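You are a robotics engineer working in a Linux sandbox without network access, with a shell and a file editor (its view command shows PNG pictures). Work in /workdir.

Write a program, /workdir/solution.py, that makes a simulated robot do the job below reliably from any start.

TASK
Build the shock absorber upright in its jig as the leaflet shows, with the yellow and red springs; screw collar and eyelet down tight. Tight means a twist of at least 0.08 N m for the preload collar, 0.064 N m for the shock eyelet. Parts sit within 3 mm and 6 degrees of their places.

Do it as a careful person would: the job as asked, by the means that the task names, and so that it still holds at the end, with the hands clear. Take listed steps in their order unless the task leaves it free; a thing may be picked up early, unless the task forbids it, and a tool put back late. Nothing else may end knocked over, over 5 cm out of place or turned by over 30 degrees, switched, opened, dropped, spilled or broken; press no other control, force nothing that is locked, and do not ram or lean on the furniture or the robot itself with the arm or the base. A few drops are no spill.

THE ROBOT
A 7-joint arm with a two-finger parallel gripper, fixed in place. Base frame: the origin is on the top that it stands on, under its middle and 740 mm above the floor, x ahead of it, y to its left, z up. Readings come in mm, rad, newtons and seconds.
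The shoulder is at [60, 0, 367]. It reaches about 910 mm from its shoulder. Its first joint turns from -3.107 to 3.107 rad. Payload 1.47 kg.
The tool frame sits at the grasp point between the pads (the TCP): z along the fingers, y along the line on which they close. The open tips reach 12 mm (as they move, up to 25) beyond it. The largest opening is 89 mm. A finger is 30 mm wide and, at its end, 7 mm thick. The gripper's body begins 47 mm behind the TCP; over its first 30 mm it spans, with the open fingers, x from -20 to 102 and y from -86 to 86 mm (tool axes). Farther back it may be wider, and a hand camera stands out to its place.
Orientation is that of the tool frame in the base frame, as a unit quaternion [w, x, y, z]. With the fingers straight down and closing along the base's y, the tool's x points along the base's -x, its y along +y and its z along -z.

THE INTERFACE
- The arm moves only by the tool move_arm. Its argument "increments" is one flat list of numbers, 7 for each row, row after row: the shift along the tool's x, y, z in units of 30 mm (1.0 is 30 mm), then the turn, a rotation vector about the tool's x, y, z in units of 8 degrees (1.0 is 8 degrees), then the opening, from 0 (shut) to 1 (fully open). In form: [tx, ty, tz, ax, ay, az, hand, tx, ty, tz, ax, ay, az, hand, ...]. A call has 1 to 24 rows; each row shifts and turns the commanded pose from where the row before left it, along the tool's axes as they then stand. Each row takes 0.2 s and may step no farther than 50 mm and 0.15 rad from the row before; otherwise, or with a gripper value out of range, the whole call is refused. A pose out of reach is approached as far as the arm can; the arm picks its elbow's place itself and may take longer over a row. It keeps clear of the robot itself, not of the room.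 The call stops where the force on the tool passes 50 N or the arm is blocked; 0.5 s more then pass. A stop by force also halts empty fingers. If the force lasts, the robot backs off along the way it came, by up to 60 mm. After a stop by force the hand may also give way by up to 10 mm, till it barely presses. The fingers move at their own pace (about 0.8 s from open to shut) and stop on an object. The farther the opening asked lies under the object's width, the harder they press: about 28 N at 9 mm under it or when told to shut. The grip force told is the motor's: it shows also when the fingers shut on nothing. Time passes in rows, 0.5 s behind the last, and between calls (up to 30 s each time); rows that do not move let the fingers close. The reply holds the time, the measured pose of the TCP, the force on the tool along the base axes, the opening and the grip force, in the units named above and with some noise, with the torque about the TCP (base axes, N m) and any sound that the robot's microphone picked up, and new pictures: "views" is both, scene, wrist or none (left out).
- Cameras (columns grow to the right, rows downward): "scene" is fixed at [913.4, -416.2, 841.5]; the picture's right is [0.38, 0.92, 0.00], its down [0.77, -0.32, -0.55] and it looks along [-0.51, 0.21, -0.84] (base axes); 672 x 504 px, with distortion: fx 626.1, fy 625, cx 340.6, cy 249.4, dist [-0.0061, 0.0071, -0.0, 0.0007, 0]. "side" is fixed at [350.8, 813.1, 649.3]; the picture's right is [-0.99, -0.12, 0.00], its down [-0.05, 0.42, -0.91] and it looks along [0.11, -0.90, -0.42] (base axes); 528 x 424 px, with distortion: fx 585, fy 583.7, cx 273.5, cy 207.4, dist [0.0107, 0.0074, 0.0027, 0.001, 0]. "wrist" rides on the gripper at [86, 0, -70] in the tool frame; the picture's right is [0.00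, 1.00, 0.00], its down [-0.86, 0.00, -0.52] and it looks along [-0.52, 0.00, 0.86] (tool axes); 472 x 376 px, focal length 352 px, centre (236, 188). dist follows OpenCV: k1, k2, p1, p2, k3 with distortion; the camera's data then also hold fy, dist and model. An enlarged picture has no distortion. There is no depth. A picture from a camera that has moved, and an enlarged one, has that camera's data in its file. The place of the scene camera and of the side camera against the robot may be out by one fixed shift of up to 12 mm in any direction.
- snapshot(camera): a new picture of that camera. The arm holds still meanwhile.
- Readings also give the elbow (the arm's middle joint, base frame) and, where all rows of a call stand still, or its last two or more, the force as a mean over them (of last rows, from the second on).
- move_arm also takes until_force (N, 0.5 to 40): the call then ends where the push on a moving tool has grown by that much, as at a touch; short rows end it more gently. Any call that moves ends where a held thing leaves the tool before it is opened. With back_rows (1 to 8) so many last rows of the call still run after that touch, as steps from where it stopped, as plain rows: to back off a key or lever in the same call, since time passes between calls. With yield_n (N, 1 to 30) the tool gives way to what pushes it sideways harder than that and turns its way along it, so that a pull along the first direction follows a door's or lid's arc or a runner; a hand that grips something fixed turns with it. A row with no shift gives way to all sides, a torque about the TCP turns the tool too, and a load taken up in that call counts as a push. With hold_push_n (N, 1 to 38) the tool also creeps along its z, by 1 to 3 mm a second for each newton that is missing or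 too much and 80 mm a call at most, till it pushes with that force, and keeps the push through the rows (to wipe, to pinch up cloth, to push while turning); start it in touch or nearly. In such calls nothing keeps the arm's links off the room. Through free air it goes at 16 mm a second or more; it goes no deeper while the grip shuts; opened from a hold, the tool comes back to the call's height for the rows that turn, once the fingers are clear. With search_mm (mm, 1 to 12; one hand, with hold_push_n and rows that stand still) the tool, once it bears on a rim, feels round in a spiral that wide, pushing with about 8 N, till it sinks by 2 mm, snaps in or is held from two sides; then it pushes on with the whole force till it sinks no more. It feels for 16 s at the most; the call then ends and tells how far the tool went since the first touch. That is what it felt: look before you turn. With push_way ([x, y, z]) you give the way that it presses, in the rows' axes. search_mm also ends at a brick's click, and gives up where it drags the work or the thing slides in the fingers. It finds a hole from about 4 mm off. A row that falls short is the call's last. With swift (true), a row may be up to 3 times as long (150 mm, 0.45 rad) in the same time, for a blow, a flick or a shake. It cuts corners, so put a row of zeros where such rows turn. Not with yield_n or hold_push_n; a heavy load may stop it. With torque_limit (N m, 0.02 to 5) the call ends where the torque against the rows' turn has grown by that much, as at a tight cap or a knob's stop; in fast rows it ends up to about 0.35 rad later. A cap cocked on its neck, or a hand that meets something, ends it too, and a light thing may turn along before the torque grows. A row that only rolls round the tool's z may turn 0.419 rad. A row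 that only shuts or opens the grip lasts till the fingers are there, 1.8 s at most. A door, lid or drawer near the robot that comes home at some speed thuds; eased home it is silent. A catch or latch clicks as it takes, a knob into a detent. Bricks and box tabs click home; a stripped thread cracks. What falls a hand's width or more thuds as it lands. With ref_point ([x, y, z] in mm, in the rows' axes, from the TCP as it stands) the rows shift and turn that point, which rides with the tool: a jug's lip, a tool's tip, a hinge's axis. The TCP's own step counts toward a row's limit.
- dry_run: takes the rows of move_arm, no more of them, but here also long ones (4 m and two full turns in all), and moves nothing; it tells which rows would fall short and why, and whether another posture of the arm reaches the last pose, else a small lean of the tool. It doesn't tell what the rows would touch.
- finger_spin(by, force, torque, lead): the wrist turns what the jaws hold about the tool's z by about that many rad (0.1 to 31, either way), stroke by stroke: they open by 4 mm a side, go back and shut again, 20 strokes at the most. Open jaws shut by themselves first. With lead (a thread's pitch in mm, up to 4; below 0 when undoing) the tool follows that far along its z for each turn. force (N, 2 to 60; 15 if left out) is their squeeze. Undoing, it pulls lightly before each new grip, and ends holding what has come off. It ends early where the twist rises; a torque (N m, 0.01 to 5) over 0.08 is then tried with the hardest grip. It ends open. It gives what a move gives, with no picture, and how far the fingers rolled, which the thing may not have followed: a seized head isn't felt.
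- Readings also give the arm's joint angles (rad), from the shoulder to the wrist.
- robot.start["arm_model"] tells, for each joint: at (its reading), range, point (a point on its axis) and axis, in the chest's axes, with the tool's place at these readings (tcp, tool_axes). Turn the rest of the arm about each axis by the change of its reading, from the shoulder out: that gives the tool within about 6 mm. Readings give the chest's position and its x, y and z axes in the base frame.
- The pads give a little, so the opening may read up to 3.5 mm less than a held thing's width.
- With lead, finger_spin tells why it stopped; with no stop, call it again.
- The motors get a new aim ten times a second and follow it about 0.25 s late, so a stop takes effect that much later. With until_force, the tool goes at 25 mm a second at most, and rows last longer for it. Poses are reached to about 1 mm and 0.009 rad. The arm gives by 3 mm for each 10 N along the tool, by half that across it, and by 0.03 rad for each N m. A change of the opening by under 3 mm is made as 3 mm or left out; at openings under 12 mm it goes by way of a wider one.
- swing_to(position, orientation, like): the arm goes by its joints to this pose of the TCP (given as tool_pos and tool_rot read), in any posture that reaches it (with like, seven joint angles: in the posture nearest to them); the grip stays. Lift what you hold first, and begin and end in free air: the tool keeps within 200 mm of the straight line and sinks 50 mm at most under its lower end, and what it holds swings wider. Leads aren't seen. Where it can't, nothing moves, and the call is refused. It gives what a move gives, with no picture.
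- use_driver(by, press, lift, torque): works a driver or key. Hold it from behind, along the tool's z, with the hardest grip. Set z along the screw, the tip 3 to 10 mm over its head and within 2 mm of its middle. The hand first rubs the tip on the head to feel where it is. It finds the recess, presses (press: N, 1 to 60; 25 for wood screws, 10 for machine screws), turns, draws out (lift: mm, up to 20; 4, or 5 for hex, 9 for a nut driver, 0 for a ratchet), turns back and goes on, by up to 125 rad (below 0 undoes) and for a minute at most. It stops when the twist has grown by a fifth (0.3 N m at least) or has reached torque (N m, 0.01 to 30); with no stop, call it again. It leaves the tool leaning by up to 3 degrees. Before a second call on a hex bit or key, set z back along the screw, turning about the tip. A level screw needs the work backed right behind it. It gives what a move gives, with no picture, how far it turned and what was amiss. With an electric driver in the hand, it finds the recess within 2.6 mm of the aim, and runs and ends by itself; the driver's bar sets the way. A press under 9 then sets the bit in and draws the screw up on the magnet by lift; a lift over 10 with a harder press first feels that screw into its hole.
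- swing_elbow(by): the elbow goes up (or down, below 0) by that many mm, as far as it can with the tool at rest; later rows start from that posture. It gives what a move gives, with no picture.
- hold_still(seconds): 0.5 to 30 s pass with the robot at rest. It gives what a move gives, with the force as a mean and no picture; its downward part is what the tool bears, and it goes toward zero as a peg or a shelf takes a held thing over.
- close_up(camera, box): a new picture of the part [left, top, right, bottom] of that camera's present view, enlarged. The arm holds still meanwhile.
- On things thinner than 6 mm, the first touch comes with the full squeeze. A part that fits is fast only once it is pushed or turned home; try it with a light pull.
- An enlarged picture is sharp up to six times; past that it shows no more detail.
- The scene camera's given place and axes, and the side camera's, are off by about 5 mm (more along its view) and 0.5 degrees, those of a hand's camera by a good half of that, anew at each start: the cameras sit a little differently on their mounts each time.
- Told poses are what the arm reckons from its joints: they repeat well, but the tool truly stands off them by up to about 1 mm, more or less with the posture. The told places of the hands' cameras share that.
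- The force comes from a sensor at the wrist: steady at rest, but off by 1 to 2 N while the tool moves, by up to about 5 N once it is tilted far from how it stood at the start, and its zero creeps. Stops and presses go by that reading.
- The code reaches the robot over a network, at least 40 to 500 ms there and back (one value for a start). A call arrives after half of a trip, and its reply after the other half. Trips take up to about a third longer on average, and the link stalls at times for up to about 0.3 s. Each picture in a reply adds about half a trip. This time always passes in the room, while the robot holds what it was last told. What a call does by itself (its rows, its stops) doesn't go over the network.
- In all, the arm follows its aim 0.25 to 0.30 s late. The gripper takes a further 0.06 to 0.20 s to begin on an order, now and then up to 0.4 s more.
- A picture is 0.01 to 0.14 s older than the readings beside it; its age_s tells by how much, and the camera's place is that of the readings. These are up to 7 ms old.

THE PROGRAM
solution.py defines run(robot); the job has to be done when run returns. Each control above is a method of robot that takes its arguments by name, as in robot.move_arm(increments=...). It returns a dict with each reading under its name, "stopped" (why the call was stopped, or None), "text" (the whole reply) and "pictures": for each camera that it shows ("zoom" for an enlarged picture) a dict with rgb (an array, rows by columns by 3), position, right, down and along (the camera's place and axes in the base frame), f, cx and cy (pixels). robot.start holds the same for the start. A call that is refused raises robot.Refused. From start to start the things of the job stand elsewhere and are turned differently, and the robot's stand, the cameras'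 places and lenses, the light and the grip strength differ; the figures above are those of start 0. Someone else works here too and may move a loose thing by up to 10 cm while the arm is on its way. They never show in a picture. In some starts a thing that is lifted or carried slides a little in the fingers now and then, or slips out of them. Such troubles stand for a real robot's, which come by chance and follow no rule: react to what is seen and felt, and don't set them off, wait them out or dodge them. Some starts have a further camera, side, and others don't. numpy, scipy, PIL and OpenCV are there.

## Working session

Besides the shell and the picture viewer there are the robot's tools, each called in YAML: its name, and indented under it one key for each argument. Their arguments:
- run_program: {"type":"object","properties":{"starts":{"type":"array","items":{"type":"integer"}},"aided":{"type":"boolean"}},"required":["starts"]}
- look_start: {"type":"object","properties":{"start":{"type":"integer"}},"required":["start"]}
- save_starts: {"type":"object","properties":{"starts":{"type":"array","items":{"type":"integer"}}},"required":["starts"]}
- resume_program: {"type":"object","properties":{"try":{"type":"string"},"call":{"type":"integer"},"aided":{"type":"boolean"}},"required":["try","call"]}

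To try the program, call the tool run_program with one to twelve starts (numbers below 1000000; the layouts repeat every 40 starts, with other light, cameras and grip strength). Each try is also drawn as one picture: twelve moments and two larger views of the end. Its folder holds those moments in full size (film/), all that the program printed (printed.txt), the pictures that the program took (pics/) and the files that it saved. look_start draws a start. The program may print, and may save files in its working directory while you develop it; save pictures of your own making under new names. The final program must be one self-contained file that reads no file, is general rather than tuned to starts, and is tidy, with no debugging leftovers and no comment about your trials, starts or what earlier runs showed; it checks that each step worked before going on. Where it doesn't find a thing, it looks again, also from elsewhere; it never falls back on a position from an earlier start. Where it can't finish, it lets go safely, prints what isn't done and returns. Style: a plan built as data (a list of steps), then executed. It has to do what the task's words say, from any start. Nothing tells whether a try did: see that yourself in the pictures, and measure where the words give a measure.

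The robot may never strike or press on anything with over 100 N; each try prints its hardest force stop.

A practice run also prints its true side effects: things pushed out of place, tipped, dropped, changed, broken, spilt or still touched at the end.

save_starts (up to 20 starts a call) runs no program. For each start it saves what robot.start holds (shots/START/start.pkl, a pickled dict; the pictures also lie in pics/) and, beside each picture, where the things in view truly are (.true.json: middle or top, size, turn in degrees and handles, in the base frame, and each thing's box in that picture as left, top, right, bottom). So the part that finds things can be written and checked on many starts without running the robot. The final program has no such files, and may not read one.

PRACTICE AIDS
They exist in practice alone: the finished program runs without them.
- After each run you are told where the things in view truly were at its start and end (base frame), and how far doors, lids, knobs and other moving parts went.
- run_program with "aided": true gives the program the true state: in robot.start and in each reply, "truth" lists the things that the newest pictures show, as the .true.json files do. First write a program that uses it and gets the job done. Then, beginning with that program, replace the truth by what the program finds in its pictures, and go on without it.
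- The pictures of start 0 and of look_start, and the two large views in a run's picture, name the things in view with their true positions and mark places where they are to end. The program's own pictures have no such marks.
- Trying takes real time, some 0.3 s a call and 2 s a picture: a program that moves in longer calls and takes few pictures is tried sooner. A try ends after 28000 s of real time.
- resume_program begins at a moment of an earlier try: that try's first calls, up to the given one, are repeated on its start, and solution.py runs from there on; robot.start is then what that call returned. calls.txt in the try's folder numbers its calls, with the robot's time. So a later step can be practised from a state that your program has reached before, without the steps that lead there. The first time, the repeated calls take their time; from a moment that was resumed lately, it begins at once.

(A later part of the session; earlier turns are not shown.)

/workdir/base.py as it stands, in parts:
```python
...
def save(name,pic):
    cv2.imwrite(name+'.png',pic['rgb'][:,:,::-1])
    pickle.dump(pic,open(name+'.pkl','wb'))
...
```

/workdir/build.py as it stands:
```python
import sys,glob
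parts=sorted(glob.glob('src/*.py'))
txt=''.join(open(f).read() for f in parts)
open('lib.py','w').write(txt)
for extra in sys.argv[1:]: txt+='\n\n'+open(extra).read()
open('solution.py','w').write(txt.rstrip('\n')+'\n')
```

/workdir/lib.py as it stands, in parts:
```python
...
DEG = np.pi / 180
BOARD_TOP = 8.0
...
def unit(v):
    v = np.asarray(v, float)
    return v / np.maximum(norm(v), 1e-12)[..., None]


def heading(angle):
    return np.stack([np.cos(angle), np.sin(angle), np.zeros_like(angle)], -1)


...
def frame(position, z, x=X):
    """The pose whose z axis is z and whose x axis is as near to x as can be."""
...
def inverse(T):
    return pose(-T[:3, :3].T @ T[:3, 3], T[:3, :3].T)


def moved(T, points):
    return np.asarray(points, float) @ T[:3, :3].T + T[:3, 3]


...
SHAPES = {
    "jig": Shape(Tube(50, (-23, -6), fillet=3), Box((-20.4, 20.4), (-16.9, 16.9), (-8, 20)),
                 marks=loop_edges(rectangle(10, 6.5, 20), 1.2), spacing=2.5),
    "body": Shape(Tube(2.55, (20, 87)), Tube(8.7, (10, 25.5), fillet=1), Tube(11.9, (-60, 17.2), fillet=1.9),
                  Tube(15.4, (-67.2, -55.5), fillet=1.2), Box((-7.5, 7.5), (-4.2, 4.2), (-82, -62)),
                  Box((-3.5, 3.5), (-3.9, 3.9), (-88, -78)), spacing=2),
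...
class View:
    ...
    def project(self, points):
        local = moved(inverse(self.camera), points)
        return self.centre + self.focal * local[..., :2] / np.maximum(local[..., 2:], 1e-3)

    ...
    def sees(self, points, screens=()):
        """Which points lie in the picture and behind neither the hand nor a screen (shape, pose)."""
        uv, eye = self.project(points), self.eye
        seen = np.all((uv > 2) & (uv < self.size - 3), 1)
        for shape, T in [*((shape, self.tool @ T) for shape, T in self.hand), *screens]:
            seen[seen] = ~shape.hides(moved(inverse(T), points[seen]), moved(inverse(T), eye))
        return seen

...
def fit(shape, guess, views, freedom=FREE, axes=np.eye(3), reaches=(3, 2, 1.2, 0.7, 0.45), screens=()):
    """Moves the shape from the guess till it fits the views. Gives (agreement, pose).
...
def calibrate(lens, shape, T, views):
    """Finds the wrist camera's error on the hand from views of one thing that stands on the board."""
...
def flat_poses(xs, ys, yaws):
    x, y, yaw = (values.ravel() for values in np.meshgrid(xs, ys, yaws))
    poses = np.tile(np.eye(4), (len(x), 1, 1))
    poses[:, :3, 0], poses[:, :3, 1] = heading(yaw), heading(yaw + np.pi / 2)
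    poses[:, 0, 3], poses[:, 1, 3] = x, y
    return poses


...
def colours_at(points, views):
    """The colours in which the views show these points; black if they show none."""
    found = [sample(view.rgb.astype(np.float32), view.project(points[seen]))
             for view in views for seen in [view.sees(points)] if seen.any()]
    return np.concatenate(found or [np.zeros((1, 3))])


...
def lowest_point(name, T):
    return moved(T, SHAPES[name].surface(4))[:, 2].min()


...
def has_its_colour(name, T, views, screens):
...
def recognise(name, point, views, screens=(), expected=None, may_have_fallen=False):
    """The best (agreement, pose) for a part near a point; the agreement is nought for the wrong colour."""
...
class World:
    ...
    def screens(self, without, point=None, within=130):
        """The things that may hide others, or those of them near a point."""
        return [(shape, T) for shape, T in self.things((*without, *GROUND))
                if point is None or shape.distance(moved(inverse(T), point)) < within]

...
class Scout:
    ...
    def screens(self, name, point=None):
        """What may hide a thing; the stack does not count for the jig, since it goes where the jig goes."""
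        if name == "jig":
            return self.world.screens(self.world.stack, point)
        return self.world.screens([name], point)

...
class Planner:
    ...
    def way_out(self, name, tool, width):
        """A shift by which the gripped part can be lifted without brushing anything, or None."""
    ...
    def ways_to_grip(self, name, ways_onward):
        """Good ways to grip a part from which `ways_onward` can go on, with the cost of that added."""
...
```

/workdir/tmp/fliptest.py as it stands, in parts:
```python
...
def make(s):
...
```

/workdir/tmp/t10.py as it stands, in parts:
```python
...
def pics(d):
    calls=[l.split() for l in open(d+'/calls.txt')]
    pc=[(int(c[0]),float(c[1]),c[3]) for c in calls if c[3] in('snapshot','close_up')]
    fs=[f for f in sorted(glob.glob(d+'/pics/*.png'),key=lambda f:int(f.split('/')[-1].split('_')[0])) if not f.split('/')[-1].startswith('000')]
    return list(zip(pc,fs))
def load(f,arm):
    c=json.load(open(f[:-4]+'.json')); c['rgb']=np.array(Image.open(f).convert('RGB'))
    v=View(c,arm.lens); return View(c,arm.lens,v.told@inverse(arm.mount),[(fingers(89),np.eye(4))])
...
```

```bash
cd /workdir; ls src; grep -n "def spot" -A60 src/*.py | head -170; cat > tmp/t15.py <<'E'
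import sys; sys.path.insert(0,'.'); sys.path.insert(0,'tmp')
from t10 import *
from fliptest import make
w=make(285); arm=w.arm; W=w.world; P=pics('runs/050_start285'); B=W.poses['board']
W.poses['leaflet']=frame([376,-229+68,0],Z,heading(171*DEG))
V=[load(f,arm) for c,f in P[:7]]
grid=flat_poses(np.arange(-120,121,8),np.arange(-90,91,8),[0.0])[:,:3,3]+BOARD_TOP*Z
col=colours_at(moved(B,grid),V[:1])+1; arm.lens.gain=np.median(col.mean(1,keepdims=True)/col,0).astype(np.float32)
V=[load(f,arm) for c,f in P[:7]]
calibrate(arm.lens,SHAPES['jig'],W.poses['jig'],V[1:]); W.poses.pop('collar',None); w.scout.handled.update(['body','collar'])
pt=np.array([282,200,13.])
print(B.round(2), moved(inverse(B),pt))
for k in (30,54):
    V=[load(f,arm) for c,f in P[k+(k>40):k+6+(k>40)]]
    S=w.scout.screens('collar',pt)
    print([bool(v.sees(pt + [30 * unit(v.eye - pt)], S)[0]) for v in V], [v.project(pt).round().tolist() for v in V])
    s,T=recognise('collar',pt,V,S,None,True); print(s,T[:3,2:].T.round(2).tolist(), has_its_colour('collar',T,V,S), lowest_point('collar',T))
for k in (39,40,43,44,47):
    v=load(P[k][1],arm); print(k,P[k], v.project(pt).round(), '%.2f'%fit(SHAPES['collar'],T,[v],screens=w.scout.screens('collar',T[:3,3]))[0])
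W.poses['collar']=T
r=w.planner.ways_to_grip('collar',w.planner.ways_to_seat); print('\ngrips',len(r),r and r[0].cost, r and w.planner.way_out('collar',r[0].path[-1],41))
E
timeout 100 python3 tmp/t15.py
```

```text
10_geometry.py
20_shapes.py
25_models.py
30_vision.py
35_search.py
40_kinematics.py
45_world.py
50_arm.py
60_scout.py
70_grips.py
80_worker.py
90_plan.py
src/60_scout.py:136:    def spot(self, name, views, where_it_was=True):
src/60_scout.py-137-        """Looks for a thing in wide views, first where it last was. Tells whether it is beyond doubt."""
src/60_scout.py-138-        last = self.world.poses.get(name)
src/60_scout.py-139-        places = [(last[:3, 3], last)] if where_it_was and last is not None else []
src/60_scout.py-140-        places += [(point, None) for point in candidates(name, views, self.world.poses["board"], self.screens(name))[:2]]
src/60_scout.py-141-        for point, expected in places:
src/60_scout.py-142-            score, T = recognise(name, point, views, self.screens(name, point), expected, name in self.handled)
src/60_scout.py-143-            if score > (SURE - 0.1 if name in ("jig", "body") and expected is not None else 0.68):
src/60_scout.py-144-                if name != "jig" or gap(T, last)[0] > 4:
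src/60_scout.py-145-                    self.world.move(name, T)
src/60_scout.py-146-                return True
src/60_scout.py-147-        return False
src/60_scout.py-148-
src/60_scout.py-149-    def screens(self, name, point=None):
src/60_scout.py-150-        """What may hide a thing; the stack does not count for the jig, since it goes where the jig goes."""
src/60_scout.py-151-        if name == "jig":
src/60_scout.py-152-            return self.world.screens(self.world.stack, point)
src/60_scout.py-153-        return self.world.screens([name], point)
src/60_scout.py-154-
src/60_scout.py-155-    def confirm(self, name, point, expected=None):
src/60_scout.py-156-        """Takes two close looks at a place. Tells whether the thing is there, and if so notes its pose."""
src/60_scout.py-157-        size = norm(SHAPES[name].high[1:])
src/60_scout.py-158-        near = [name, "fittings", *(self.world.stack if point[2] > 55 or name == "jig" else ())]
src/60_scout.py-159-        slant = (50 if point[2] > 55 else 28) * DEG
src/60_scout.py-160-        views = []
src/60_scout.py-161-        with contextlib.suppress(NoWay):
src/60_scout.py-162-            for _ in range(2):
src/60_scout.py-163-                self.arm.look_from(point, 205 + 0.5 * size, slant, [view.eye for view in views], near)
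src/60_scout.py-164-                views.append(self.arm.picture(point, size + (22 if expected is not None else 32)))
src/60_scout.py-165-        if not views:
src/60_scout.py-166-            return False
src/60_scout.py-167-        screens = self.screens(name, point)
src/60_scout.py-168-        score, T = recognise(name, point, views, screens, expected, name in self.handled)
src/60_scout.py-169-        if score < SURE or min(agreement(SHAPES[name], T, [view], screens) for view in views) < SURE - 0.1:
src/60_scout.py-170-            return False
src/60_scout.py-171-        self.world.move(name, T)
src/60_scout.py-172-        return True
src/60_scout.py-173-
src/60_scout.py-174-    def search(self, name, views=None):
src/60_scout.py-175-        """Looks for a thing all over the board, on the stack if it may have got there, and round the board."""
src/60_scout.py-176-        board, tried = self.world.poses["board"], []
src/60_scout.py-177-        for stations in (OVER_THE_BOARD, ROUND_THE_BOARD):
src/60_scout.py-178-            views = views or self.overview(moved(board, [(x, y, 15) for x, y in stations]))
src/60_scout.py-179-            for point in candidates(name, views, board, self.screens(name)):
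src/60_scout.py-180-                if all(norm(point - other) > 15 for other in tried):
src/60_scout.py-181-                    tried.append(point)
src/60_scout.py-182-                    score, T = recognise(name, point, views, self.screens(name, point), None, name in self.handled)
src/60_scout.py-183-                    if self.confirm(name, T[:3, 3] if score > 0.4 else point, T if score > 0.4 else None):
src/60_scout.py-184-                        return
src/60_scout.py-185-            if name in self.handled and stations is OVER_THE_BOARD:
src/60_scout.py-186-                for height in np.arange(0, way_on(name), 25):
src/60_scout.py-187-                    T = raised_by(self.world.seat(name), height)
src/60_scout.py-188-                    if self.confirm(name, T[:3, 3], T):
src/60_scout.py-189-                        return
src/60_scout.py-190-            views = None
src/60_scout.py-191-        raise Missing(f"the {name} is nowhere to be seen")
src/60_scout.py-192-
src/60_scout.py-193-    def locate(self, name):
src/60_scout.py-194-        """Measures a thing's pose closely, searching for it if it is no longer where it was."""
src/60_scout.py-195-        last = self.world.poses.get(name)
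src/60_scout.py-196-        if last is None or not self.confirm(name, last[:3, 3], last):
[[ -1.   0.   0. 400.]
 [ -0.  -1.   0. 110.]
 [  0.   0.   1.   0.]
 [  0.   0.   0.   1.]] [118. -90.  13.]
[True, True, True, False, False, True] [[401.0, 169.0], [277.0, 234.0], [193.0, 88.0], [-33.0, 176.0], [-58.0, 36.0], [127.0, 40.0]]
0.631266486960464 [[0.02, -0.02, 1.0], [282.14, 199.48, 14.61]] True 7.4432847730623575
[True, True, True, False, False, True] [[398.0, 168.0], [276.0, 234.0], [189.0, 87.0], [-36.0, 178.0], [-60.0, 35.0], [127.0, 43.0]]
0.6182092116261872 [[0.06, 0.05, 1.0], [282.27, 199.52, 15.08]] True 6.9420051572497155
39 ((155, 238.4, 'close_up'), 'runs/050_start285/pics/182_zoom.png') [112. 289.] 0.82
40 ((158, 241.7, 'close_up'), 'runs/050_start285/pics/185_zoom.png') [116. 243.] 0.80
43 ((167, 251.6, 'close_up'), 'runs/050_start285/pics/195_zoom.png') [121. 198.] 0.78
44 ((170, 254.8, 'close_up'), 'runs/050_start285/pics/198_zoom.png') [125. 158.] 0.75
47 ((179, 264.8, 'close_up'), 'runs/050_start285/pics/208_zoom.png') [127. 121.] 0.72

grips 8 0.9810553271601927 [ 0.  0. 75.]
```

```bash
cd /workdir; python3 build.py; python3 -c "import ast;ast.parse(open('solution.py').read())"; diff tmp/solution_050.py solution.py; cp solution.py tmp/solution_051.py; wc solution.py; grep -nE "open\(|imwrite|truth|pickle|np\.save" solution.py
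```

```text
699c699,702
<     return [point for point in places if all(shape.distance(moved(inverse(T), point)) > 5 for shape, T in screens)][:4]
---
>     free = [point for point in places if all(shape.distance(moved(inverse(T), point)) > 5 for shape, T in screens)]
>     # A part may also lie round a peg or against a block, so places at the board's fittings come last.
>     at_fittings = [point for point in places if SHAPES["fittings"].distance(moved(inverse(board), point)) <= 5]
>     return free[:4] + at_fittings[:2]
  2041  12635 102135 solution.py
```

run_program:
  starts: [285,311,313,316,318,321,324,329,332,336,342,347]

```text
start 285: the program ran to its end; ended at 1105 s after 720 calls; force stops 0; side effects: none; picture: runs/052_start285/film.png
truly, at the start (base frame, mm): shock body middle [578.0, 186.0, 26.0], turned -90.0 degrees; short spring middle [608.0, -30.0, 26.0], turned 171.0 degrees; spring coupler middle [535.0, 121.0, 15.0], turned 131.0 degrees; long red spring middle [199.0, 145.0, 43.0], turned -45.0 degrees; spring cup middle [487.0, -38.0, 15.0], turned 153.0 degrees; preload collar middle [230.0, 210.0, 15.0], turned -158.0 degrees; shock eyelet middle [343.0, 252.0, 14.0], turned 65.0 degrees; long green spring middle [190.0, 50.0, 43.0], turned 180.0 degrees; shock kit board middle [400.0, 110.0, 12.0], turned 180.0 degrees; shock jig middle [400.0, 75.0, 28.0], turned 180.0 degrees
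truly, at the end (base frame, mm): shock body middle [401.0, 75.0, 115.0], turned 176.0 degrees; short spring middle [401.0, 76.0, 87.0], turned 156.0 degrees; spring coupler middle [401.0, 75.0, 107.0], turned 130.0 degrees; long red spring middle [402.0, 75.0, 145.0], turned 116.0 degrees; spring cup middle [401.0, 75.0, 182.0], turned 158.0 degrees; preload collar middle [401.0, 75.0, 67.0], turned 120.0 degrees; shock eyelet middle [401.0, 75.0, 207.0], turned -2.0 degrees; shock jig middle [401.0, 76.0, 28.0], turned 179.0 degrees; shock kit board middle [400.0, 110.0, 12.0], turned 180.0 degrees; long green spring middle [190.0, 50.0, 43.0], turned 180.0 degrees; shock leaflet middle [376.0, -229.0, 133.0], turned 171.0 degrees
The shock absorber is built.

start 311: the program ran to its end; ended at 1141 s after 752 calls; force stops 0; side effects: none; picture: runs/052_start311/film.png
truly, at the start (base frame, mm): shock body middle [678.0, 286.0, 26.0], turned -90.0 degrees; short spring middle [624.0, 378.0, 22.0], turned 91.0 degrees; spring coupler middle [365.0, 219.0, 15.0], turned 88.0 degrees; long red spring middle [320.0, 79.0, 43.0], turned 54.0 degrees; spring cup middle [502.0, 338.0, 15.0], turned 176.0 degrees; preload collar middle [557.0, 79.0, 15.0], turned -80.0 degrees; shock eyelet middle [287.0, 373.0, 6.0], turned 74.0 degrees; shock leaflet middle [561.0, -122.0, 133.0], turned 176.0 degrees; shock jig middle [500.0, 175.0, 28.0], turned 180.0 degrees; long green spring middle [290.0, 150.0, 43.0], turned 180.0 degrees; shock kit board middle [500.0, 210.0, 12.0], turned 180.0 degrees
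truly, at the end (base frame, mm): shock body middle [500.0, 176.0, 115.0], turned 174.0 degrees; short spring middle [500.0, 176.0, 87.0], turned 122.0 degrees; spring coupler middle [500.0, 176.0, 107.0], turned 26.0 degrees; long red spring middle [499.0, 177.0, 145.0], turned 25.0 degrees; spring cup middle [500.0, 176.0, 182.0], turned 157.0 degrees; preload collar middle [500.0, 176.0, 67.0], turned -69.0 degrees; shock eyelet middle [500.0, 176.0, 207.0], turned -3.0 degrees; shock jig middle [500.0, 176.0, 28.0], turned 177.0 degrees; shock kit board middle [500.0, 210.0, 12.0], turned 180.0 degrees; long green spring middle [290.0, 150.0, 43.0], turned 180.0 degrees; shock leaflet middle [561.0, -122.0, 133.0], turned 176.0 degrees
The shock absorber is built.

start 313: the program ran to its end; ended at 1385 s after 763 calls; force stops 0; side effects: none; picture: runs/052_start313/film.png
truly, at the start (base frame, mm): shock body middle [628.0, 286.0, 26.0], turned -90.0 degrees; short spring middle [643.0, 43.0, 22.0], turned -46.0 degrees; spring coupler middle [303.0, 317.0, 15.0], turned 165.0 degrees; long red spring middle [175.0, 304.0, 43.0], turned -147.0 degrees; spring cup middle [571.0, 215.0, 15.0], turned 89.0 degrees; preload collar middle [519.0, 66.0, 15.0], turned -22.0 degrees; shock eyelet middle [418.0, 345.0, 14.0], turned -140.0 degrees; long green spring middle [240.0, 150.0, 43.0], turned 180.0 degrees; shock jig middle [450.0, 175.0, 28.0], turned 180.0 degrees; shock kit board middle [450.0, 210.0, 12.0], turned 180.0 degrees
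truly, at the end (base frame, mm): shock body middle [450.0, 176.0, 115.0], turned 176.0 degrees; short spring middle [450.0, 176.0, 87.0], turned -50.0 degrees; spring coupler middle [450.0, 177.0, 107.0], turned 118.0 degrees; long red spring middle [450.0, 177.0, 145.0], turned -177.0 degrees; spring cup middle [450.0, 176.0, 182.0], turned 72.0 degrees; preload collar middle [450.0, 176.0, 67.0], turned -10.0 degrees; shock eyelet middle [450.0, 176.0, 207.0], turned 178.0 degrees; shock jig middle [450.0, 176.0, 28.0], turned 179.0 degrees; shock kit board middle [450.0, 210.0, 12.0], turned 180.0 degrees; long green spring middle [240.0, 150.0, 43.0], turned 180.0 degrees; shock leaflet middle [523.0, -118.0, 133.0], turned -176.0 degrees
Trouble: the fingers did not close on the eyelet as they should.
The shock absorber is built.

start 316: the program ran to its end; ended at 1363 s after 731 calls; force stops 0; side effects: none; picture: runs/052_start316/film.png
truly, at the start (base frame, mm): shock body middle [628.0, 286.0, 26.0], turned -90.0 degrees; short spring middle [609.0, 47.0, 22.0], turned -17.0 degrees; spring coupler middle [659.0, 119.0, 15.0], turned -63.0 degrees; long red spring middle [133.0, 244.0, 18.0], turned 91.0 degrees; spring cup middle [500.0, 53.0, 12.0], turned -179.0 degrees; preload collar middle [655.0, 352.0, 15.0], turned 57.0 degrees; shock eyelet middle [432.0, 339.0, 14.0], turned -120.0 degrees; long green spring middle [240.0, 150.0, 43.0], turned -180.0 degrees; shock kit board middle [450.0, 210.0, 12.0], turned 180.0 degrees; shock jig middle [450.0, 175.0, 28.0], turned 180.0 degrees
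truly, at the end (base frame, mm): shock body middle [451.0, 176.0, 115.0], turned 176.0 degrees; short spring middle [451.0, 175.0, 87.0], turned 1.0 degrees; spring coupler middle [452.0, 175.0, 107.0], turned -68.0 degrees; long red spring middle [452.0, 175.0, 145.0], turned 110.0 degrees; spring cup middle [451.0, 175.0, 182.0], turned -123.0 degrees; preload collar middle [451.0, 176.0, 67.0], turned -7.0 degrees; shock eyelet middle [451.0, 176.0, 207.0], turned 178.0 degrees; shock jig middle [451.0, 176.0, 28.0], turned 179.0 degrees; shock kit board middle [450.0, 210.0, 12.0], turned 180.0 degrees; long green spring middle [240.0, 150.0, 43.0], turned 180.0 degrees; shock leaflet middle [484.0, -125.0, 133.0], turned -177.0 degrees
The shock absorber is built.

start 318: the program ran to its end; ended at 1136 s after 677 calls; force stops 0; side effects: none; picture: runs/052_start318/film.png
truly, at the start (base frame, mm): shock body middle [628.0, 236.0, 26.0], turned -90.0 degrees; short spring middle [649.0, 81.0, 26.0], turned 151.0 degrees; spring coupler middle [532.0, 69.0, 15.0], turned -86.0 degrees; long red spring middle [302.0, 49.0, 43.0], turned 93.0 degrees; spring cup middle [320.0, 163.0, 15.0], turned -42.0 degrees; preload collar middle [418.0, 321.0, 12.0], turned 40.0 degrees; shock eyelet middle [215.0, 273.0, 14.0], turned 59.0 degrees; long green spring middle [240.0, 100.0, 43.0], turned 180.0 degrees; shock kit board middle [450.0, 160.0, 12.0], turned 180.0 degrees; shock jig middle [450.0, 125.0, 28.0], turned 180.0 degrees
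truly, at the end (base frame, mm): shock body middle [450.0, 126.0, 115.0], turned 177.0 degrees; short spring middle [449.0, 125.0, 87.0], turned 139.0 degrees; spring coupler middle [450.0, 125.0, 107.0], turned -70.0 degrees; long red spring middle [450.0, 125.0, 145.0], turned 118.0 degrees; spring cup middle [450.0, 126.0, 182.0], turned -32.0 degrees; preload collar middle [450.0, 126.0, 67.0], turned 25.0 degrees; shock eyelet middle [450.0, 126.0, 207.0], turned -1.0 degrees; shock jig middle [450.0, 126.0, 28.0], turned 179.0 degrees; shock kit board middle [450.0, 160.0, 12.0], turned 180.0 degrees; long green spring middle [240.0, 100.0, 43.0], turned 180.0 degrees; shock leaflet middle [377.0, -182.0, 133.0], turned 167.0 degrees
The shock absorber is built.

start 321: the program ran to its end; ended at 1168 s after 699 calls; force stops 0; side effects: none; picture: runs/052_start321/film.png
truly, at the start (base frame, mm): shock body middle [678.0, 186.0, 26.0], turned -90.0 degrees; short spring middle [415.0, 274.0, 22.0], turned -87.0 degrees; spring coupler middle [519.0, -21.0, 15.0], turned -38.0 degrees; long red spring middle [295.0, -12.0, 43.0], turned 62.0 degrees; spring cup middle [334.0, 251.0, 15.0], turned -134.0 degrees; preload collar middle [764.0, 254.0, 15.0], turned -180.0 degrees; shock eyelet middle [422.0, 15.0, 14.0], turned 43.0 degrees; shock kit board middle [500.0, 110.0, 12.0], turned 180.0 degrees; shock jig middle [500.0, 75.0, 28.0], turned 180.0 degrees; long green spring middle [290.0, 50.0, 43.0], turned 180.0 degrees
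truly, at the end (base frame, mm): shock body middle [499.0, 75.0, 115.0], turned 175.0 degrees; short spring middle [499.0, 75.0, 87.0], turned -120.0 degrees; spring coupler middle [499.0, 75.0, 107.0], turned 4.0 degrees; long red spring middle [498.0, 75.0, 145.0], turned 38.0 degrees; spring cup middle [499.0, 75.0, 182.0], turned 162.0 degrees; preload collar middle [499.0, 75.0, 67.0], turned -137.0 degrees; shock eyelet middle [499.0, 75.0, 207.0], turned -3.0 degrees; shock jig middle [500.0, 75.0, 28.0], turned 178.0 degrees; shock kit board middle [500.0, 110.0, 12.0], turned 180.0 degrees; long green spring middle [290.0, 50.0, 43.0], turned 180.0 degrees; shock leaflet middle [517.0, -211.0, 133.0], turned 176.0 degrees
The shock absorber is built.

start 324: the program ran to its end; ended at 1092 s after 682 calls; force stops 0; side effects: none; picture: runs/052_start324/film.png
truly, at the start (base frame, mm): shock body middle [678.0, 136.0, 26.0], turned -90.0 degrees; short spring middle [608.0, 225.0, 22.0], turned -148.0 degrees; spring coupler middle [564.0, -103.0, 11.0], turned -34.0 degrees; long red spring middle [695.0, -78.0, 43.0], turned 80.0 degrees; spring cup middle [368.0, 51.0, 15.0], turned 123.0 degrees; preload collar middle [650.0, 46.0, 15.0], turned -171.0 degrees; shock eyelet middle [448.0, 223.0, 8.0], turned 61.0 degrees; shock jig middle [500.0, 25.0, 28.0], turned 180.0 degrees; shock leaflet middle [540.0, -289.0, 133.0], turned -178.0 degrees; long green spring middle [290.0, 0.0, 43.0], turned 180.0 degrees; shock kit board middle [500.0, 60.0, 12.0], turned 180.0 degrees
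truly, at the end (base frame, mm): shock body middle [499.0, 25.0, 115.0], turned 176.0 degrees; short spring middle [498.0, 25.0, 87.0], turned 162.0 degrees; spring coupler middle [499.0, 25.0, 107.0], turned -23.0 degrees; long red spring middle [499.0, 25.0, 145.0], turned 117.0 degrees; spring cup middle [499.0, 25.0, 182.0], turned 118.0 degrees; preload collar middle [499.0, 25.0, 67.0], turned 170.0 degrees; shock eyelet middle [499.0, 25.0, 207.0], turned -1.0 degrees; shock jig middle [499.0, 25.0, 28.0], turned 179.0 degrees; shock kit board middle [500.0, 60.0, 12.0], turned 180.0 degrees; shock leaflet middle [540.0, -289.0, 133.0], turned -178.0 degrees; long green spring middle [290.0, 0.0, 43.0], turned 180.0 degrees
The shock absorber is built.

start 329: the program ran to its end; ended at 1116 s after 722 calls; force stops 0; side effects: none; picture: runs/052_start329/film.png
truly, at the start (base frame, mm): shock body middle [678.0, 186.0, 26.0], turned -90.0 degrees; short spring middle [730.0, 13.0, 26.0], turned 149.0 degrees; spring coupler middle [661.0, 6.0, 15.0], turned -169.0 degrees; long red spring middle [395.0, -73.0, 24.0], turned -129.0 degrees; spring cup middle [451.0, 257.0, 15.0], turned 54.0 degrees; preload collar middle [491.0, -19.0, 15.0], turned 53.0 degrees; shock eyelet middle [553.0, -12.0, 14.0], turned 106.0 degrees; shock jig middle [500.0, 75.0, 28.0], turned 180.0 degrees; shock kit board middle [500.0, 110.0, 12.0], turned 180.0 degrees; shock leaflet middle [600.0, -218.0, 133.0], turned 176.0 degrees; long green spring middle [290.0, 50.0, 43.0], turned 180.0 degrees
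truly, at the end (base frame, mm): shock body middle [501.0, 76.0, 115.0], turned 177.0 degrees; short spring middle [501.0, 76.0, 87.0], turned -167.0 degrees; spring coupler middle [501.0, 76.0, 107.0], turned -124.0 degrees; long red spring middle [500.0, 77.0, 145.0], turned 96.0 degrees; spring cup middle [500.0, 76.0, 182.0], turned 24.0 degrees; preload collar middle [501.0, 76.0, 67.0], turned 56.0 degrees; shock eyelet middle [501.0, 76.0, 207.0], turned 178.0 degrees; shock jig middle [501.0, 76.0, 28.0], turned 179.0 degrees; shock kit board middle [500.0, 110.0, 12.0], turned 180.0 degrees; shock leaflet middle [600.0, -218.0, 133.0], turned 176.0 degrees; long green spring middle [290.0, 50.0, 43.0], turned 180.0 degrees
The shock absorber is built.

start 332: the program ran to its end; ended at 1401 s after 738 calls; force stops 0; side effects: none; picture: runs/052_start332/film.png
truly, at the start (base frame, mm): shock body middle [678.0, 286.0, 26.0], turned -90.0 degrees; short spring middle [659.0, 68.0, 26.0], turned -109.0 degrees; spring coupler middle [482.0, 349.0, 15.0], turned -9.0 degrees; long red spring middle [507.0, 22.0, 18.0], turned 3.0 degrees; spring cup middle [238.0, 299.0, 15.0], turned -118.0 degrees; preload collar middle [386.0, 370.0, 12.0], turned 99.0 degrees; shock eyelet middle [295.0, 240.0, 14.0], turned -24.0 degrees; shock jig middle [500.0, 175.0, 28.0], turned 180.0 degrees; long green spring middle [290.0, 150.0, 43.0], turned 180.0 degrees; shock kit board middle [500.0, 210.0, 12.0], turned 180.0 degrees; shock leaflet middle [582.0, -122.0, 133.0], turned 177.0 degrees
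truly, at the end (base frame, mm): shock body middle [500.0, 175.0, 115.0], turned 174.0 degrees; short spring middle [500.0, 175.0, 87.0], turned -123.0 degrees; spring coupler middle [499.0, 175.0, 107.0], turned -16.0 degrees; long red spring middle [499.0, 174.0, 145.0], turned 71.0 degrees; spring cup middle [499.0, 175.0, 182.0], turned -121.0 degrees; preload collar middle [500.0, 175.0, 67.0], turned 60.0 degrees; shock eyelet middle [500.0, 175.0, 207.0], turned -3.0 degrees; shock jig middle [500.0, 175.0, 28.0], turned 177.0 degrees; shock kit board middle [500.0, 210.0, 12.0], turned 180.0 degrees; long green spring middle [290.0, 150.0, 43.0], turned 180.0 degrees; shock leaflet middle [582.0, -122.0, 133.0], turned 177.0 degrees
Trouble: the fingers did not close on the cup as they should.
The shock absorber is built.

start 336: the program ran to its end; ended at 1082 s after 686 calls; force stops 0; side effects: none; picture: runs/052_start336/film.png
truly, at the start (base frame, mm): shock body middle [678.0, 236.0, 26.0], turned -90.0 degrees; short spring middle [581.0, 23.0, 26.0], turned 91.0 degrees; spring coupler middle [756.0, 317.0, 12.0], turned 147.0 degrees; long red spring middle [396.0, 63.0, 43.0], turned -163.0 degrees; spring cup middle [343.0, 185.0, 15.0], turned -54.0 degrees; preload collar middle [670.0, 308.0, 15.0], turned 19.0 degrees; shock eyelet middle [269.0, 189.0, 14.0], turned -116.0 degrees; long green spring middle [290.0, 100.0, 43.0], turned 180.0 degrees; shock jig middle [500.0, 125.0, 28.0], turned 180.0 degrees; shock kit board middle [500.0, 160.0, 12.0], turned 180.0 degrees; shock leaflet middle [390.0, -144.0, 133.0], turned 179.0 degrees
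truly, at the end (base frame, mm): shock body middle [501.0, 125.0, 115.0], turned 175.0 degrees; short spring middle [501.0, 125.0, 87.0], turned 89.0 degrees; spring coupler middle [501.0, 125.0, 107.0], turned -160.0 degrees; long red spring middle [501.0, 126.0, 145.0], turned -164.0 degrees; spring cup middle [501.0, 125.0, 182.0], turned -90.0 degrees; preload collar middle [501.0, 125.0, 67.0], turned -31.0 degrees; shock eyelet middle [501.0, 125.0, 207.0], turned 178.0 degrees; shock jig middle [501.0, 125.0, 28.0], turned 178.0 degrees; shock kit board middle [500.0, 160.0, 12.0], turned 180.0 degrees; long green spring middle [290.0, 100.0, 43.0], turned 180.0 degrees; shock leaflet middle [390.0, -144.0, 133.0], turned 179.0 degrees
The shock absorber is built.

start 342: the program ran to its end; ended at 1233 s after 805 calls; force stops 0; side effects: none; picture: runs/052_start342/film.png
truly, at the start (base frame, mm): shock body middle [628.0, 286.0, 26.0], turned -90.0 degrees; short spring middle [641.0, 44.0, 22.0], turned -99.0 degrees; spring coupler middle [681.0, 116.0, 15.0], turned -65.0 degrees; long red spring middle [305.0, 267.0, 43.0], turned 87.0 degrees; spring cup middle [480.0, 325.0, 15.0], turned 35.0 degrees; preload collar middle [403.0, 342.0, 15.0], turned 161.0 degrees; shock eyelet middle [311.0, 220.0, 14.0], turned 109.0 degrees; shock jig middle [450.0, 175.0, 28.0], turned 180.0 degrees; shock leaflet middle [374.0, -112.0, 133.0], turned 179.0 degrees; shock kit board middle [450.0, 210.0, 12.0], turned 180.0 degrees; long green spring middle [240.0, 150.0, 43.0], turned 180.0 degrees
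truly, at the end (base frame, mm): shock body middle [450.0, 175.0, 115.0], turned 174.0 degrees; short spring middle [450.0, 175.0, 87.0], turned -103.0 degrees; spring coupler middle [450.0, 175.0, 107.0], turned -57.0 degrees; long red spring middle [450.0, 176.0, 145.0], turned 33.0 degrees; spring cup middle [450.0, 175.0, 182.0], turned 2.0 degrees; preload collar middle [450.0, 175.0, 67.0], turned 125.0 degrees; shock eyelet middle [450.0, 175.0, 207.0], turned -3.0 degrees; shock jig middle [450.0, 175.0, 28.0], turned 177.0 degrees; shock kit board middle [450.0, 210.0, 12.0], turned 180.0 degrees; long green spring middle [240.0, 150.0, 43.0], turned 180.0 degrees; shock leaflet middle [374.0, -112.0, 133.0], turned 179.0 degrees
Trouble: the fingers did not close on the red spring as they should.
The shock absorber is built.

start 347: the program ran to its end; ended at 1228 s after 691 calls; force stops 0; side effects: none; picture: runs/052_start347/film.png
truly, at the start (base frame, mm): shock body middle [678.0, 286.0, 26.0], turned -90.0 degrees; short spring middle [580.0, 31.0, 18.0], turned -50.0 degrees; spring coupler middle [579.0, 365.0, 13.0], turned -13.0 degrees; long red spring middle [285.0, 228.0, 43.0], turned -175.0 degrees; spring cup middle [314.0, 86.0, 15.0], turned 85.0 degrees; preload collar middle [456.0, 56.0, 13.0], turned 172.0 degrees; shock eyelet middle [600.0, 154.0, 14.0], turned 40.0 degrees; shock leaflet middle [536.0, -131.0, 133.0], turned -173.0 degrees; shock jig middle [500.0, 175.0, 28.0], turned 180.0 degrees; shock kit board middle [500.0, 210.0, 12.0], turned 180.0 degrees; long green spring middle [290.0, 150.0, 43.0], turned 180.0 degrees
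truly, at the end (base frame, mm): shock body middle [500.0, 175.0, 115.0], turned 174.0 degrees; short spring middle [500.0, 175.0, 87.0], turned -47.0 degrees; spring coupler middle [500.0, 176.0, 107.0], turned -18.0 degrees; long red spring middle [500.0, 176.0, 145.0], turned 142.0 degrees; spring cup middle [500.0, 176.0, 182.0], turned 52.0 degrees; preload collar middle [500.0, 175.0, 67.0], turned -149.0 degrees; shock eyelet middle [500.0, 175.0, 207.0], turned -3.0 degrees; shock jig middle [500.0, 175.0, 28.0], turned 177.0 degrees; shock kit board middle [500.0, 210.0, 12.0], turned 180.0 degrees; long green spring middle [290.0, 150.0, 43.0], turned 180.0 degrees; shock leaflet middle [536.0, -131.0, 133.0], turned -173.0 degrees
The shock absorber is built.
```

```bash
cd /workdir; cmp solution.py tmp/solution_051.py && echo same; for s in 285 313 332 342; do echo == $s; cat runs/052_start$s/printed.txt; done; ls runs/052_start313 runs/052_start313/film; head -5 runs/052_start313/calls.txt; grep -n "did not close" -B22 -A6 solution.py | head -90
```

```text
same
== 285
The shock absorber is built.
== 313
Trouble: the fingers did not close on the eyelet as they should.
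The shock absorber is built.
== 332
Trouble: the fingers did not close on the cup as they should.
The shock absorber is built.
== 342
Trouble: the fingers did not close on the red spring as they should.
The shock absorber is built.
runs/052_start313:
calls.txt
film
film.png
pics
printed.txt
solution.py

runs/052_start313/film:
00_0s.png
01_47s.png
02_100s.png
03_161s.png
04_224s.png
05_348s.png
06_480s.png
07_694s.png
08_812s.png
09_1003s.png
10_1171s.png
11_1385s.png
1 1.8 s move_arm
2 3.4 s move_arm
3 6.5 s swing_to
4 8.4 s move_arm
5 8.8 s snapshot
1718-    def pick(self, name, options):
1719-        arm, shape, planned = self.arm, SHAPES[name], self.world.poses[name]
1720-        arm.set_opening(max(option.detail[1] for option in options))
1721-        option = arm.enter(options)
1722-        grip, opening = option.detail
1723-        way_out = self.planner.way_out(name, option.path[-1], grip.width)
1724-        arm.set_opening(opening)
1725-        view = arm.picture(planned[:3, 3], norm(shape.high[1:]) + 14)
1726-        screens = self.scout.screens(name, planned[:3, 3])
1727-        score, part = fit(shape, planned, [view], (2, 2, 0.02, 1e-3, 1e-3, 1e-3), screens=screens)
1728-        if score < SURE - 0.15 or gap(part, planned)[0] > 5:
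1729-            raise Moved(f"the {name} is no longer where it was")
1730-        above, _, near, goal = (part @ inverse(planned) @ T for T in option.path)
1731-        self.scout.handled.add(name)
1732-        if arm.go(near, step=5, until_force=7) or arm.go(goal, step=2, until_force=7):
1733-            if gap(arm.tool, goal)[0] > 2:
1734-                arm.go(above)
1735-                raise Trouble(f"the fingers met something on the way to the {name}")
1736-        arm.set_opening(0)
1737-        if abs(arm.width - grip.width + 1) > 4:
1738-            arm.set_opening(opening)
1739-            arm.go(above)
1740:            raise Trouble(f"the fingers did not close on the {name} as they should")
1741-        in_hand = inverse(arm.tool) @ part
1742-        in_hand[1, 3] -= (inverse(arm.tool) @ goal @ [0, 0, 18, 1])[1]
1743-        del self.world.poses[name]
1744-        self.grip = grip
1745-        arm.carry(name, in_hand)
1746-        arm.go_freely(shift(12 * unit(way_out)) @ goal, step=4)
```

View /workdir/runs/052_start342/film.png

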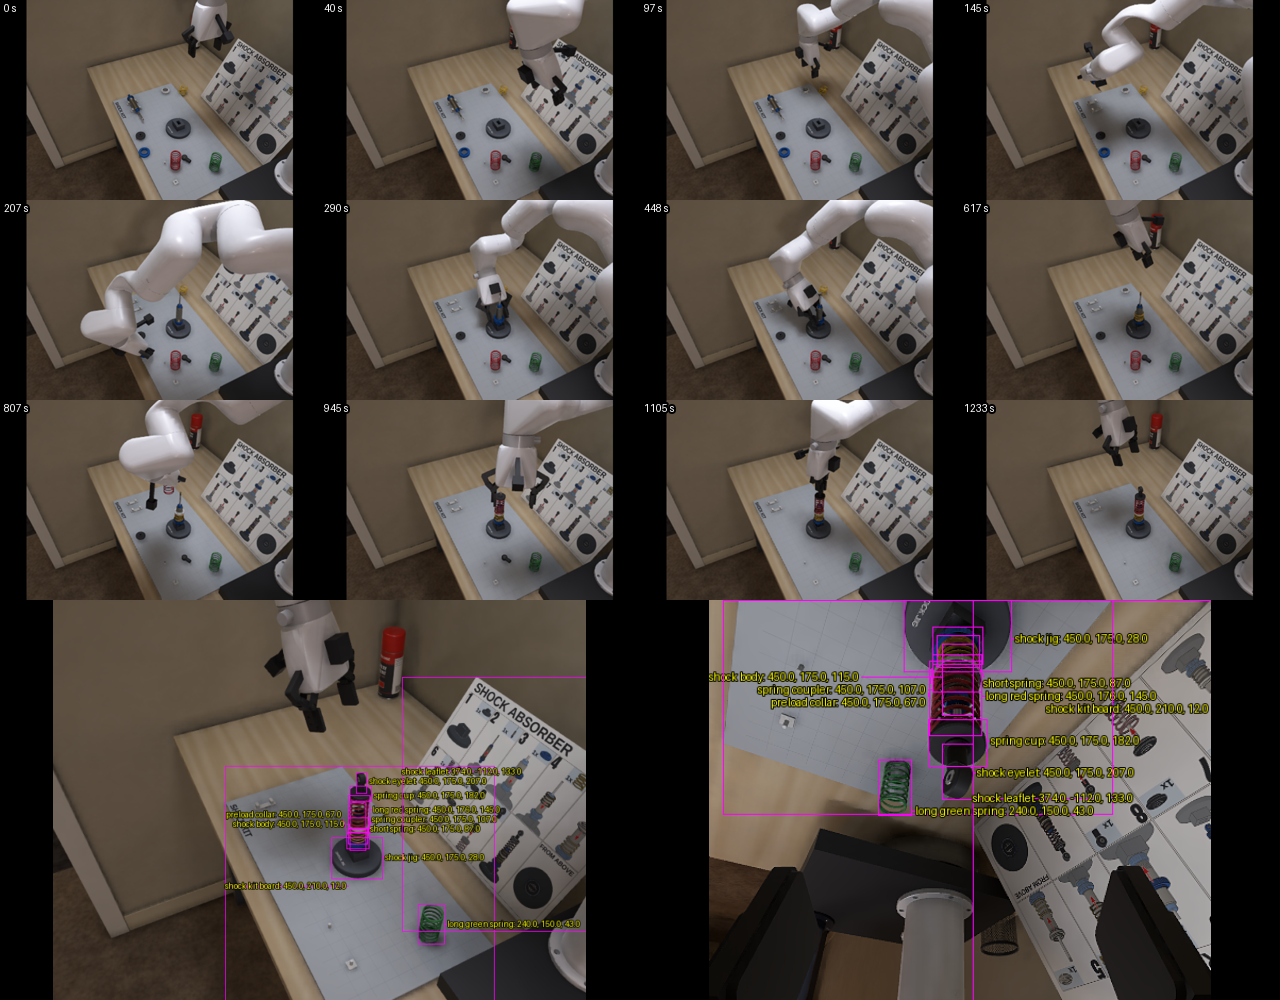

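```bash
cd /workdir; cat > tmp/m52.py <<'E'
import glob,sys
from PIL import Image, ImageDraw
S=[285,311,313,316,318,321,324,329,332,336,342,347]
M=Image.new('RGB',(4*420,3*315))
for i,s in enumerate(S):
    f=sorted(glob.glob(f'runs/052_start{s}/film/11_*'))[0]
    im=Image.open(f).convert('RGB').resize((420,315)); ImageDraw.Draw(im).text((4,4),str(s),fill='yellow')
    M.paste(im,(i%4*420,i//4*315))
M.save('tmp/ends052.png')
M=Image.new('RGB',(6*300,6*225))
for r,s in enumerate((313,332,342)):
    for i,f in enumerate(sorted(glob.glob(f'runs/052_start{s}/film/*.png'))):
        im=Image.open(f).convert('RGB').resize((300,225)); ImageDraw.Draw(im).text((4,4),f'{s} '+f.split('/')[-1],fill='yellow')
        M.paste(im,(i%6*300,(2*r+i//6)*225))
M.save('tmp/films052.png')
E
python3 tmp/m52.py; for s in 313 332 342; do echo == $s; grep -nE "close_up|snapshot" runs/052_start$s/calls.txt | awk '{printf "%s(%s)%s ", $1,$2,substr($4,1,1)}'; echo; ls runs/052_start$s/pics/*.png | wc -l; done
```

```text
== 313
5:5(8.8)s 8:8(13.6)c 12:12(20.2)c 15:15(24.1)c 18:18(29.0)c 21:21(33.0)c 26:26(43.4)c 29:29(48.7)s 32:32(52.8)s 35:35(58.4)s 38:38(62.5)s 41:41(66.3)s 44:44(70.3)s 47:47(94.3)c 51:51(101.3)c 54:54(107.3)s 57:57(111.8)s 64:64(122.7)c 70:70(134.2)c 79:79(147.0)c 82:82(149.8)c 85:85(153.2)c 94:94(169.3)c 97:97(173.6)c 100:100(178.5)c 104:104(186.4)c 107:107(191.4)s 110:110(195.2)s 114:114(201.4)c 117:117(206.1)c 127:127(223.9)c 133:133(235.9)c 140:140(244.0)c 143:143(246.8)c 146:146(250.6)c 157:157(279.1)c 160:160(283.0)c 163:163(288.0)s 167:167(295.2)c 170:170(299.8)c 315:315(564.9)c 318:318(569.1)c 321:321(576.3)c 324:324(580.8)c 327:327(588.0)s 330:330(593.6)s 336:336(602.0)c 342:342(613.6)c 349:349(622.4)c 352:352(625.3)c 355:355(629.3)c 362:362(648.8)c 370:370(664.8)c 373:373(669.0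)c 378:378(680.4)c 381:381(685.3)c 384:384(690.7)s 387:387(696.4)s 393:393(706.3)c 399:399(717.9)c 406:406(726.5)c 409:409(729.4)c 412:412(734.2)c 422:422(760.3)c 425:425(764.4)c 431:431(775.3)c 434:434(779.4)c 437:437(787.9)s 441:441(795.2)s 448:448(806.4)c 454:454(817.8)c 461:461(827.0)c 464:464(829.8)c 467:467(833.3)c 478:478(857.9)c 481:481(862.0)c 484:484(870.0)c 487:487(875.1)c 490:490(879.8)s 493:493(883.5)s 499:499(891.4)c 505:505(902.8)c 512:512(910.9)c 515:515(913.8)c 518:518(917.4)c 527:527(934.3)c 530:530(938.5)c 533:533(943.0)c 536:536(947.1)c 539:539(953.2)c 542:542(958.2)c 545:545(963.4)s 548:548(967.2)s 554:554(974.5)c 565:565(994.2)s 568:568(997.9)s 571:571(1003.1)s 574:574(1007.3)s 577:577(1012.5)s 580:580(1016.5)s 583:583(1037.3)c 586:586(1041.5)c 589:589(1045.8)c 592:592(1049.8)c 595:595(1056.2)c 599:599(1064.3)c 602:602(1072.6)s 605:605(1077.8)s 612:612(1087.3)c 618:618(1098.8)c 626:626(1109.7)c 629:629(1112.7)c 632:632(1116.2)c 641:641(1132.7)c 644:644(1136.8)c 647:647(1142.8)s 759:759(1378.0)c 762:762(1382.1)c 
121
== 332
6:6(8.9)s 9:9(13.9)c 13:13(20.9)c 16:16(25.0)c 19:19(30.2)c 22:22(34.5)c 27:27(45.5)c 30:30(50.9)s 33:33(55.1)s 36:36(59.2)s 39:39(64.4)s 42:42(68.5)s 45:45(73.1)s 48:48(99.3)c 51:51(104.1)c 54:54(109.8)c 58:58(117.0)c 61:61(122.2)s 64:64(127.7)s 71:71(141.9)c 77:77(155.6)c 86:86(170.5)c 89:89(173.6)c 92:92(177.3)c 101:101(195.2)c 104:104(200.6)c 109:109(208.1)c 112:112(213.4)c 115:115(219.6)s 118:118(225.5)s 124:124(235.8)c 130:130(247.8)c 137:137(256.6)c 140:140(259.7)c 143:143(263.6)c 154:154(293.3)c 157:157(297.6)c 160:160(302.5)s 297:297(557.8)c 300:300(562.2)c 303:303(569.0)c 306:306(573.9)c 309:309(581.3)s 312:312(587.3)s 318:318(596.0)c 324:324(608.0)c 331:331(617.2)c 334:334(620.4)c 337:337(624.5)c 348:348(654.4)c 351:351(658.9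)c 354:354(667.2)c 357:357(672.1)c 360:360(677.6)s 363:363(683.5)s 369:369(692.5)c 375:375(705.1)c 382:382(716.1)c 385:385(719.1)c 388:388(723.2)c 398:398(748.7)c 401:401(753.2)c 404:404(758.8)c 408:408(767.2)c 411:411(775.0)s 414:414(780.9)s 420:420(791.5)c 426:426(804.3)c 434:434(816.7)c 437:437(820.6)c 440:440(824.8)c 452:452(852.3)c 455:455(856.6)c 458:458(865.9)c 461:461(870.0)c 464:464(875.1)s 468:468(882.5)s 474:474(890.4)c 485:485(910.8)s 488:488(914.7)s 491:491(918.9)s 494:494(923.6)s 497:497(927.5)s 500:500(931.7)s 503:503(948.8)c 506:506(953.1)c 509:509(962.0)c 512:512(966.2)c 515:515(972.6)s 518:518(978.6)s 524:524(987.0)c 530:530(999.6)c 536:536(1007.4)c 539:539(1010.5)c 542:542(1014.4)c 551:551(1032.0)c 554:554(1036.3)c 557:557(1040.8)c 560:560(1045.0)c 565:565(1054.9)c 568:568(1059.0)c 571:571(1064.1)s 574:574(1068.4)s 582:582(1084.8)c 588:588(1096.6)c 601:601(1115.2)c 604:604(1118.3)c 607:607(1122.0)c 616:616(1139.7)c 619:619(1144.0)c 622:622(1150.5)s 733:733(1394.0)c 736:736(1398.4)c 
116
== 342
6:6(7.0)s 9:9(10.9)c 12:12(15.6)c 15:15(18.6)c 18:18(22.7)c 21:21(26.0)c 26:26(35.1)c 30:30(40.2)s 33:33(44.8)s 36:36(49.4)s 39:39(52.7)s 42:42(57.1)s 45:45(60.5)s 48:48(87.8)c 51:51(91.3)c 55:55(97.8)c 58:58(101.5)c 61:61(105.5)c 65:65(111.4)c 68:68(115.5)s 71:71(119.3)s 78:78(131.7)c 84:84(141.9)c 93:93(152.6)c 96:96(154.9)c 99:99(157.7)c 108:108(171.2)c 111:111(174.5)c 116:116(182.0)c 119:119(186.1)c 122:122(190.6)s 125:125(195.4)s 131:131(203.6)c 137:137(214.1)c 144:144(220.9)c 147:147(223.0)c 150:150(225.9)c 161:161(251.8)c 164:164(255.1)c 167:167(259.1)s 303:303(470.8)c 306:306(474.1)c 309:309(479.9)c 312:312(483.6)c 315:315(490.0)s 318:318(494.8)s 324:324(501.8)c 330:330(512.0)c 337:337(519.4)c 340:340(521.5)c 343:343(524.7)c 350:350(541.9)c 354:354(546.8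)c 358:358(551.7)c 362:362(556.1)c 366:366(561.1)c 370:370(565.7)c 374:374(570.2)c 378:378(575.1)c 386:386(589.3)c 389:389(592.7)c 392:392(599.8)c 396:396(605.6)c 399:399(610.2)s 402:402(613.9)s 408:408(620.9)c 414:414(631.5)c 422:422(640.6)c 425:425(642.8)c 428:428(646.5)c 438:438(668.8)c 441:441(672.2)c 446:446(680.2)c 449:449(683.5)c 452:452(691.0)s 455:455(694.6)s 461:461(702.5)c 472:472(719.3)s 475:475(722.3)s 478:478(727.1)s 481:481(731.4)s 484:484(734.4)s 487:487(738.7)s 490:490(757.6)c 493:493(760.8)c 496:496(765.9)c 499:499(768.9)c 502:502(775.5)s 505:505(780.4)s 511:511(786.5)c 517:517(796.6)c 526:526(807.2)c 529:529(809.3)c 532:532(812.2)c 538:538(825.4)c 542:542(830.1)c 546:546(834.8)c 550:550(839.7)c 554:554(844.4)c 562:562(856.5)c 565:565(859.7)c 568:568(866.8)c 571:571(871.2)c 574:574(875.0)s 577:577(877.9)s 583:583(883.8)c 589:589(893.8)c 596:596(900.4)c 599:599(902.5)c 602:602(905.3)c 611:611(919.5)c 614:614(922.6)c 617:617(926.2)c 620:620(929.6)c 625:625(938.0)c 628:628(941.5)c 631:631(946.1)s 634:634(949.1)s 641:641(957.4)c 647:647(967.5)c 657:657(982.1)c 660:660(984.2)c 663:663(986.9)c 668:668(992.7)c 672:672(997.6)c 676:676(1002.5)c 684:684(1015.6)c 687:687(1018.8)c 690:690(1024.0)s 801:801(1227.5)c 804:804(1230.8)c 
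134
```

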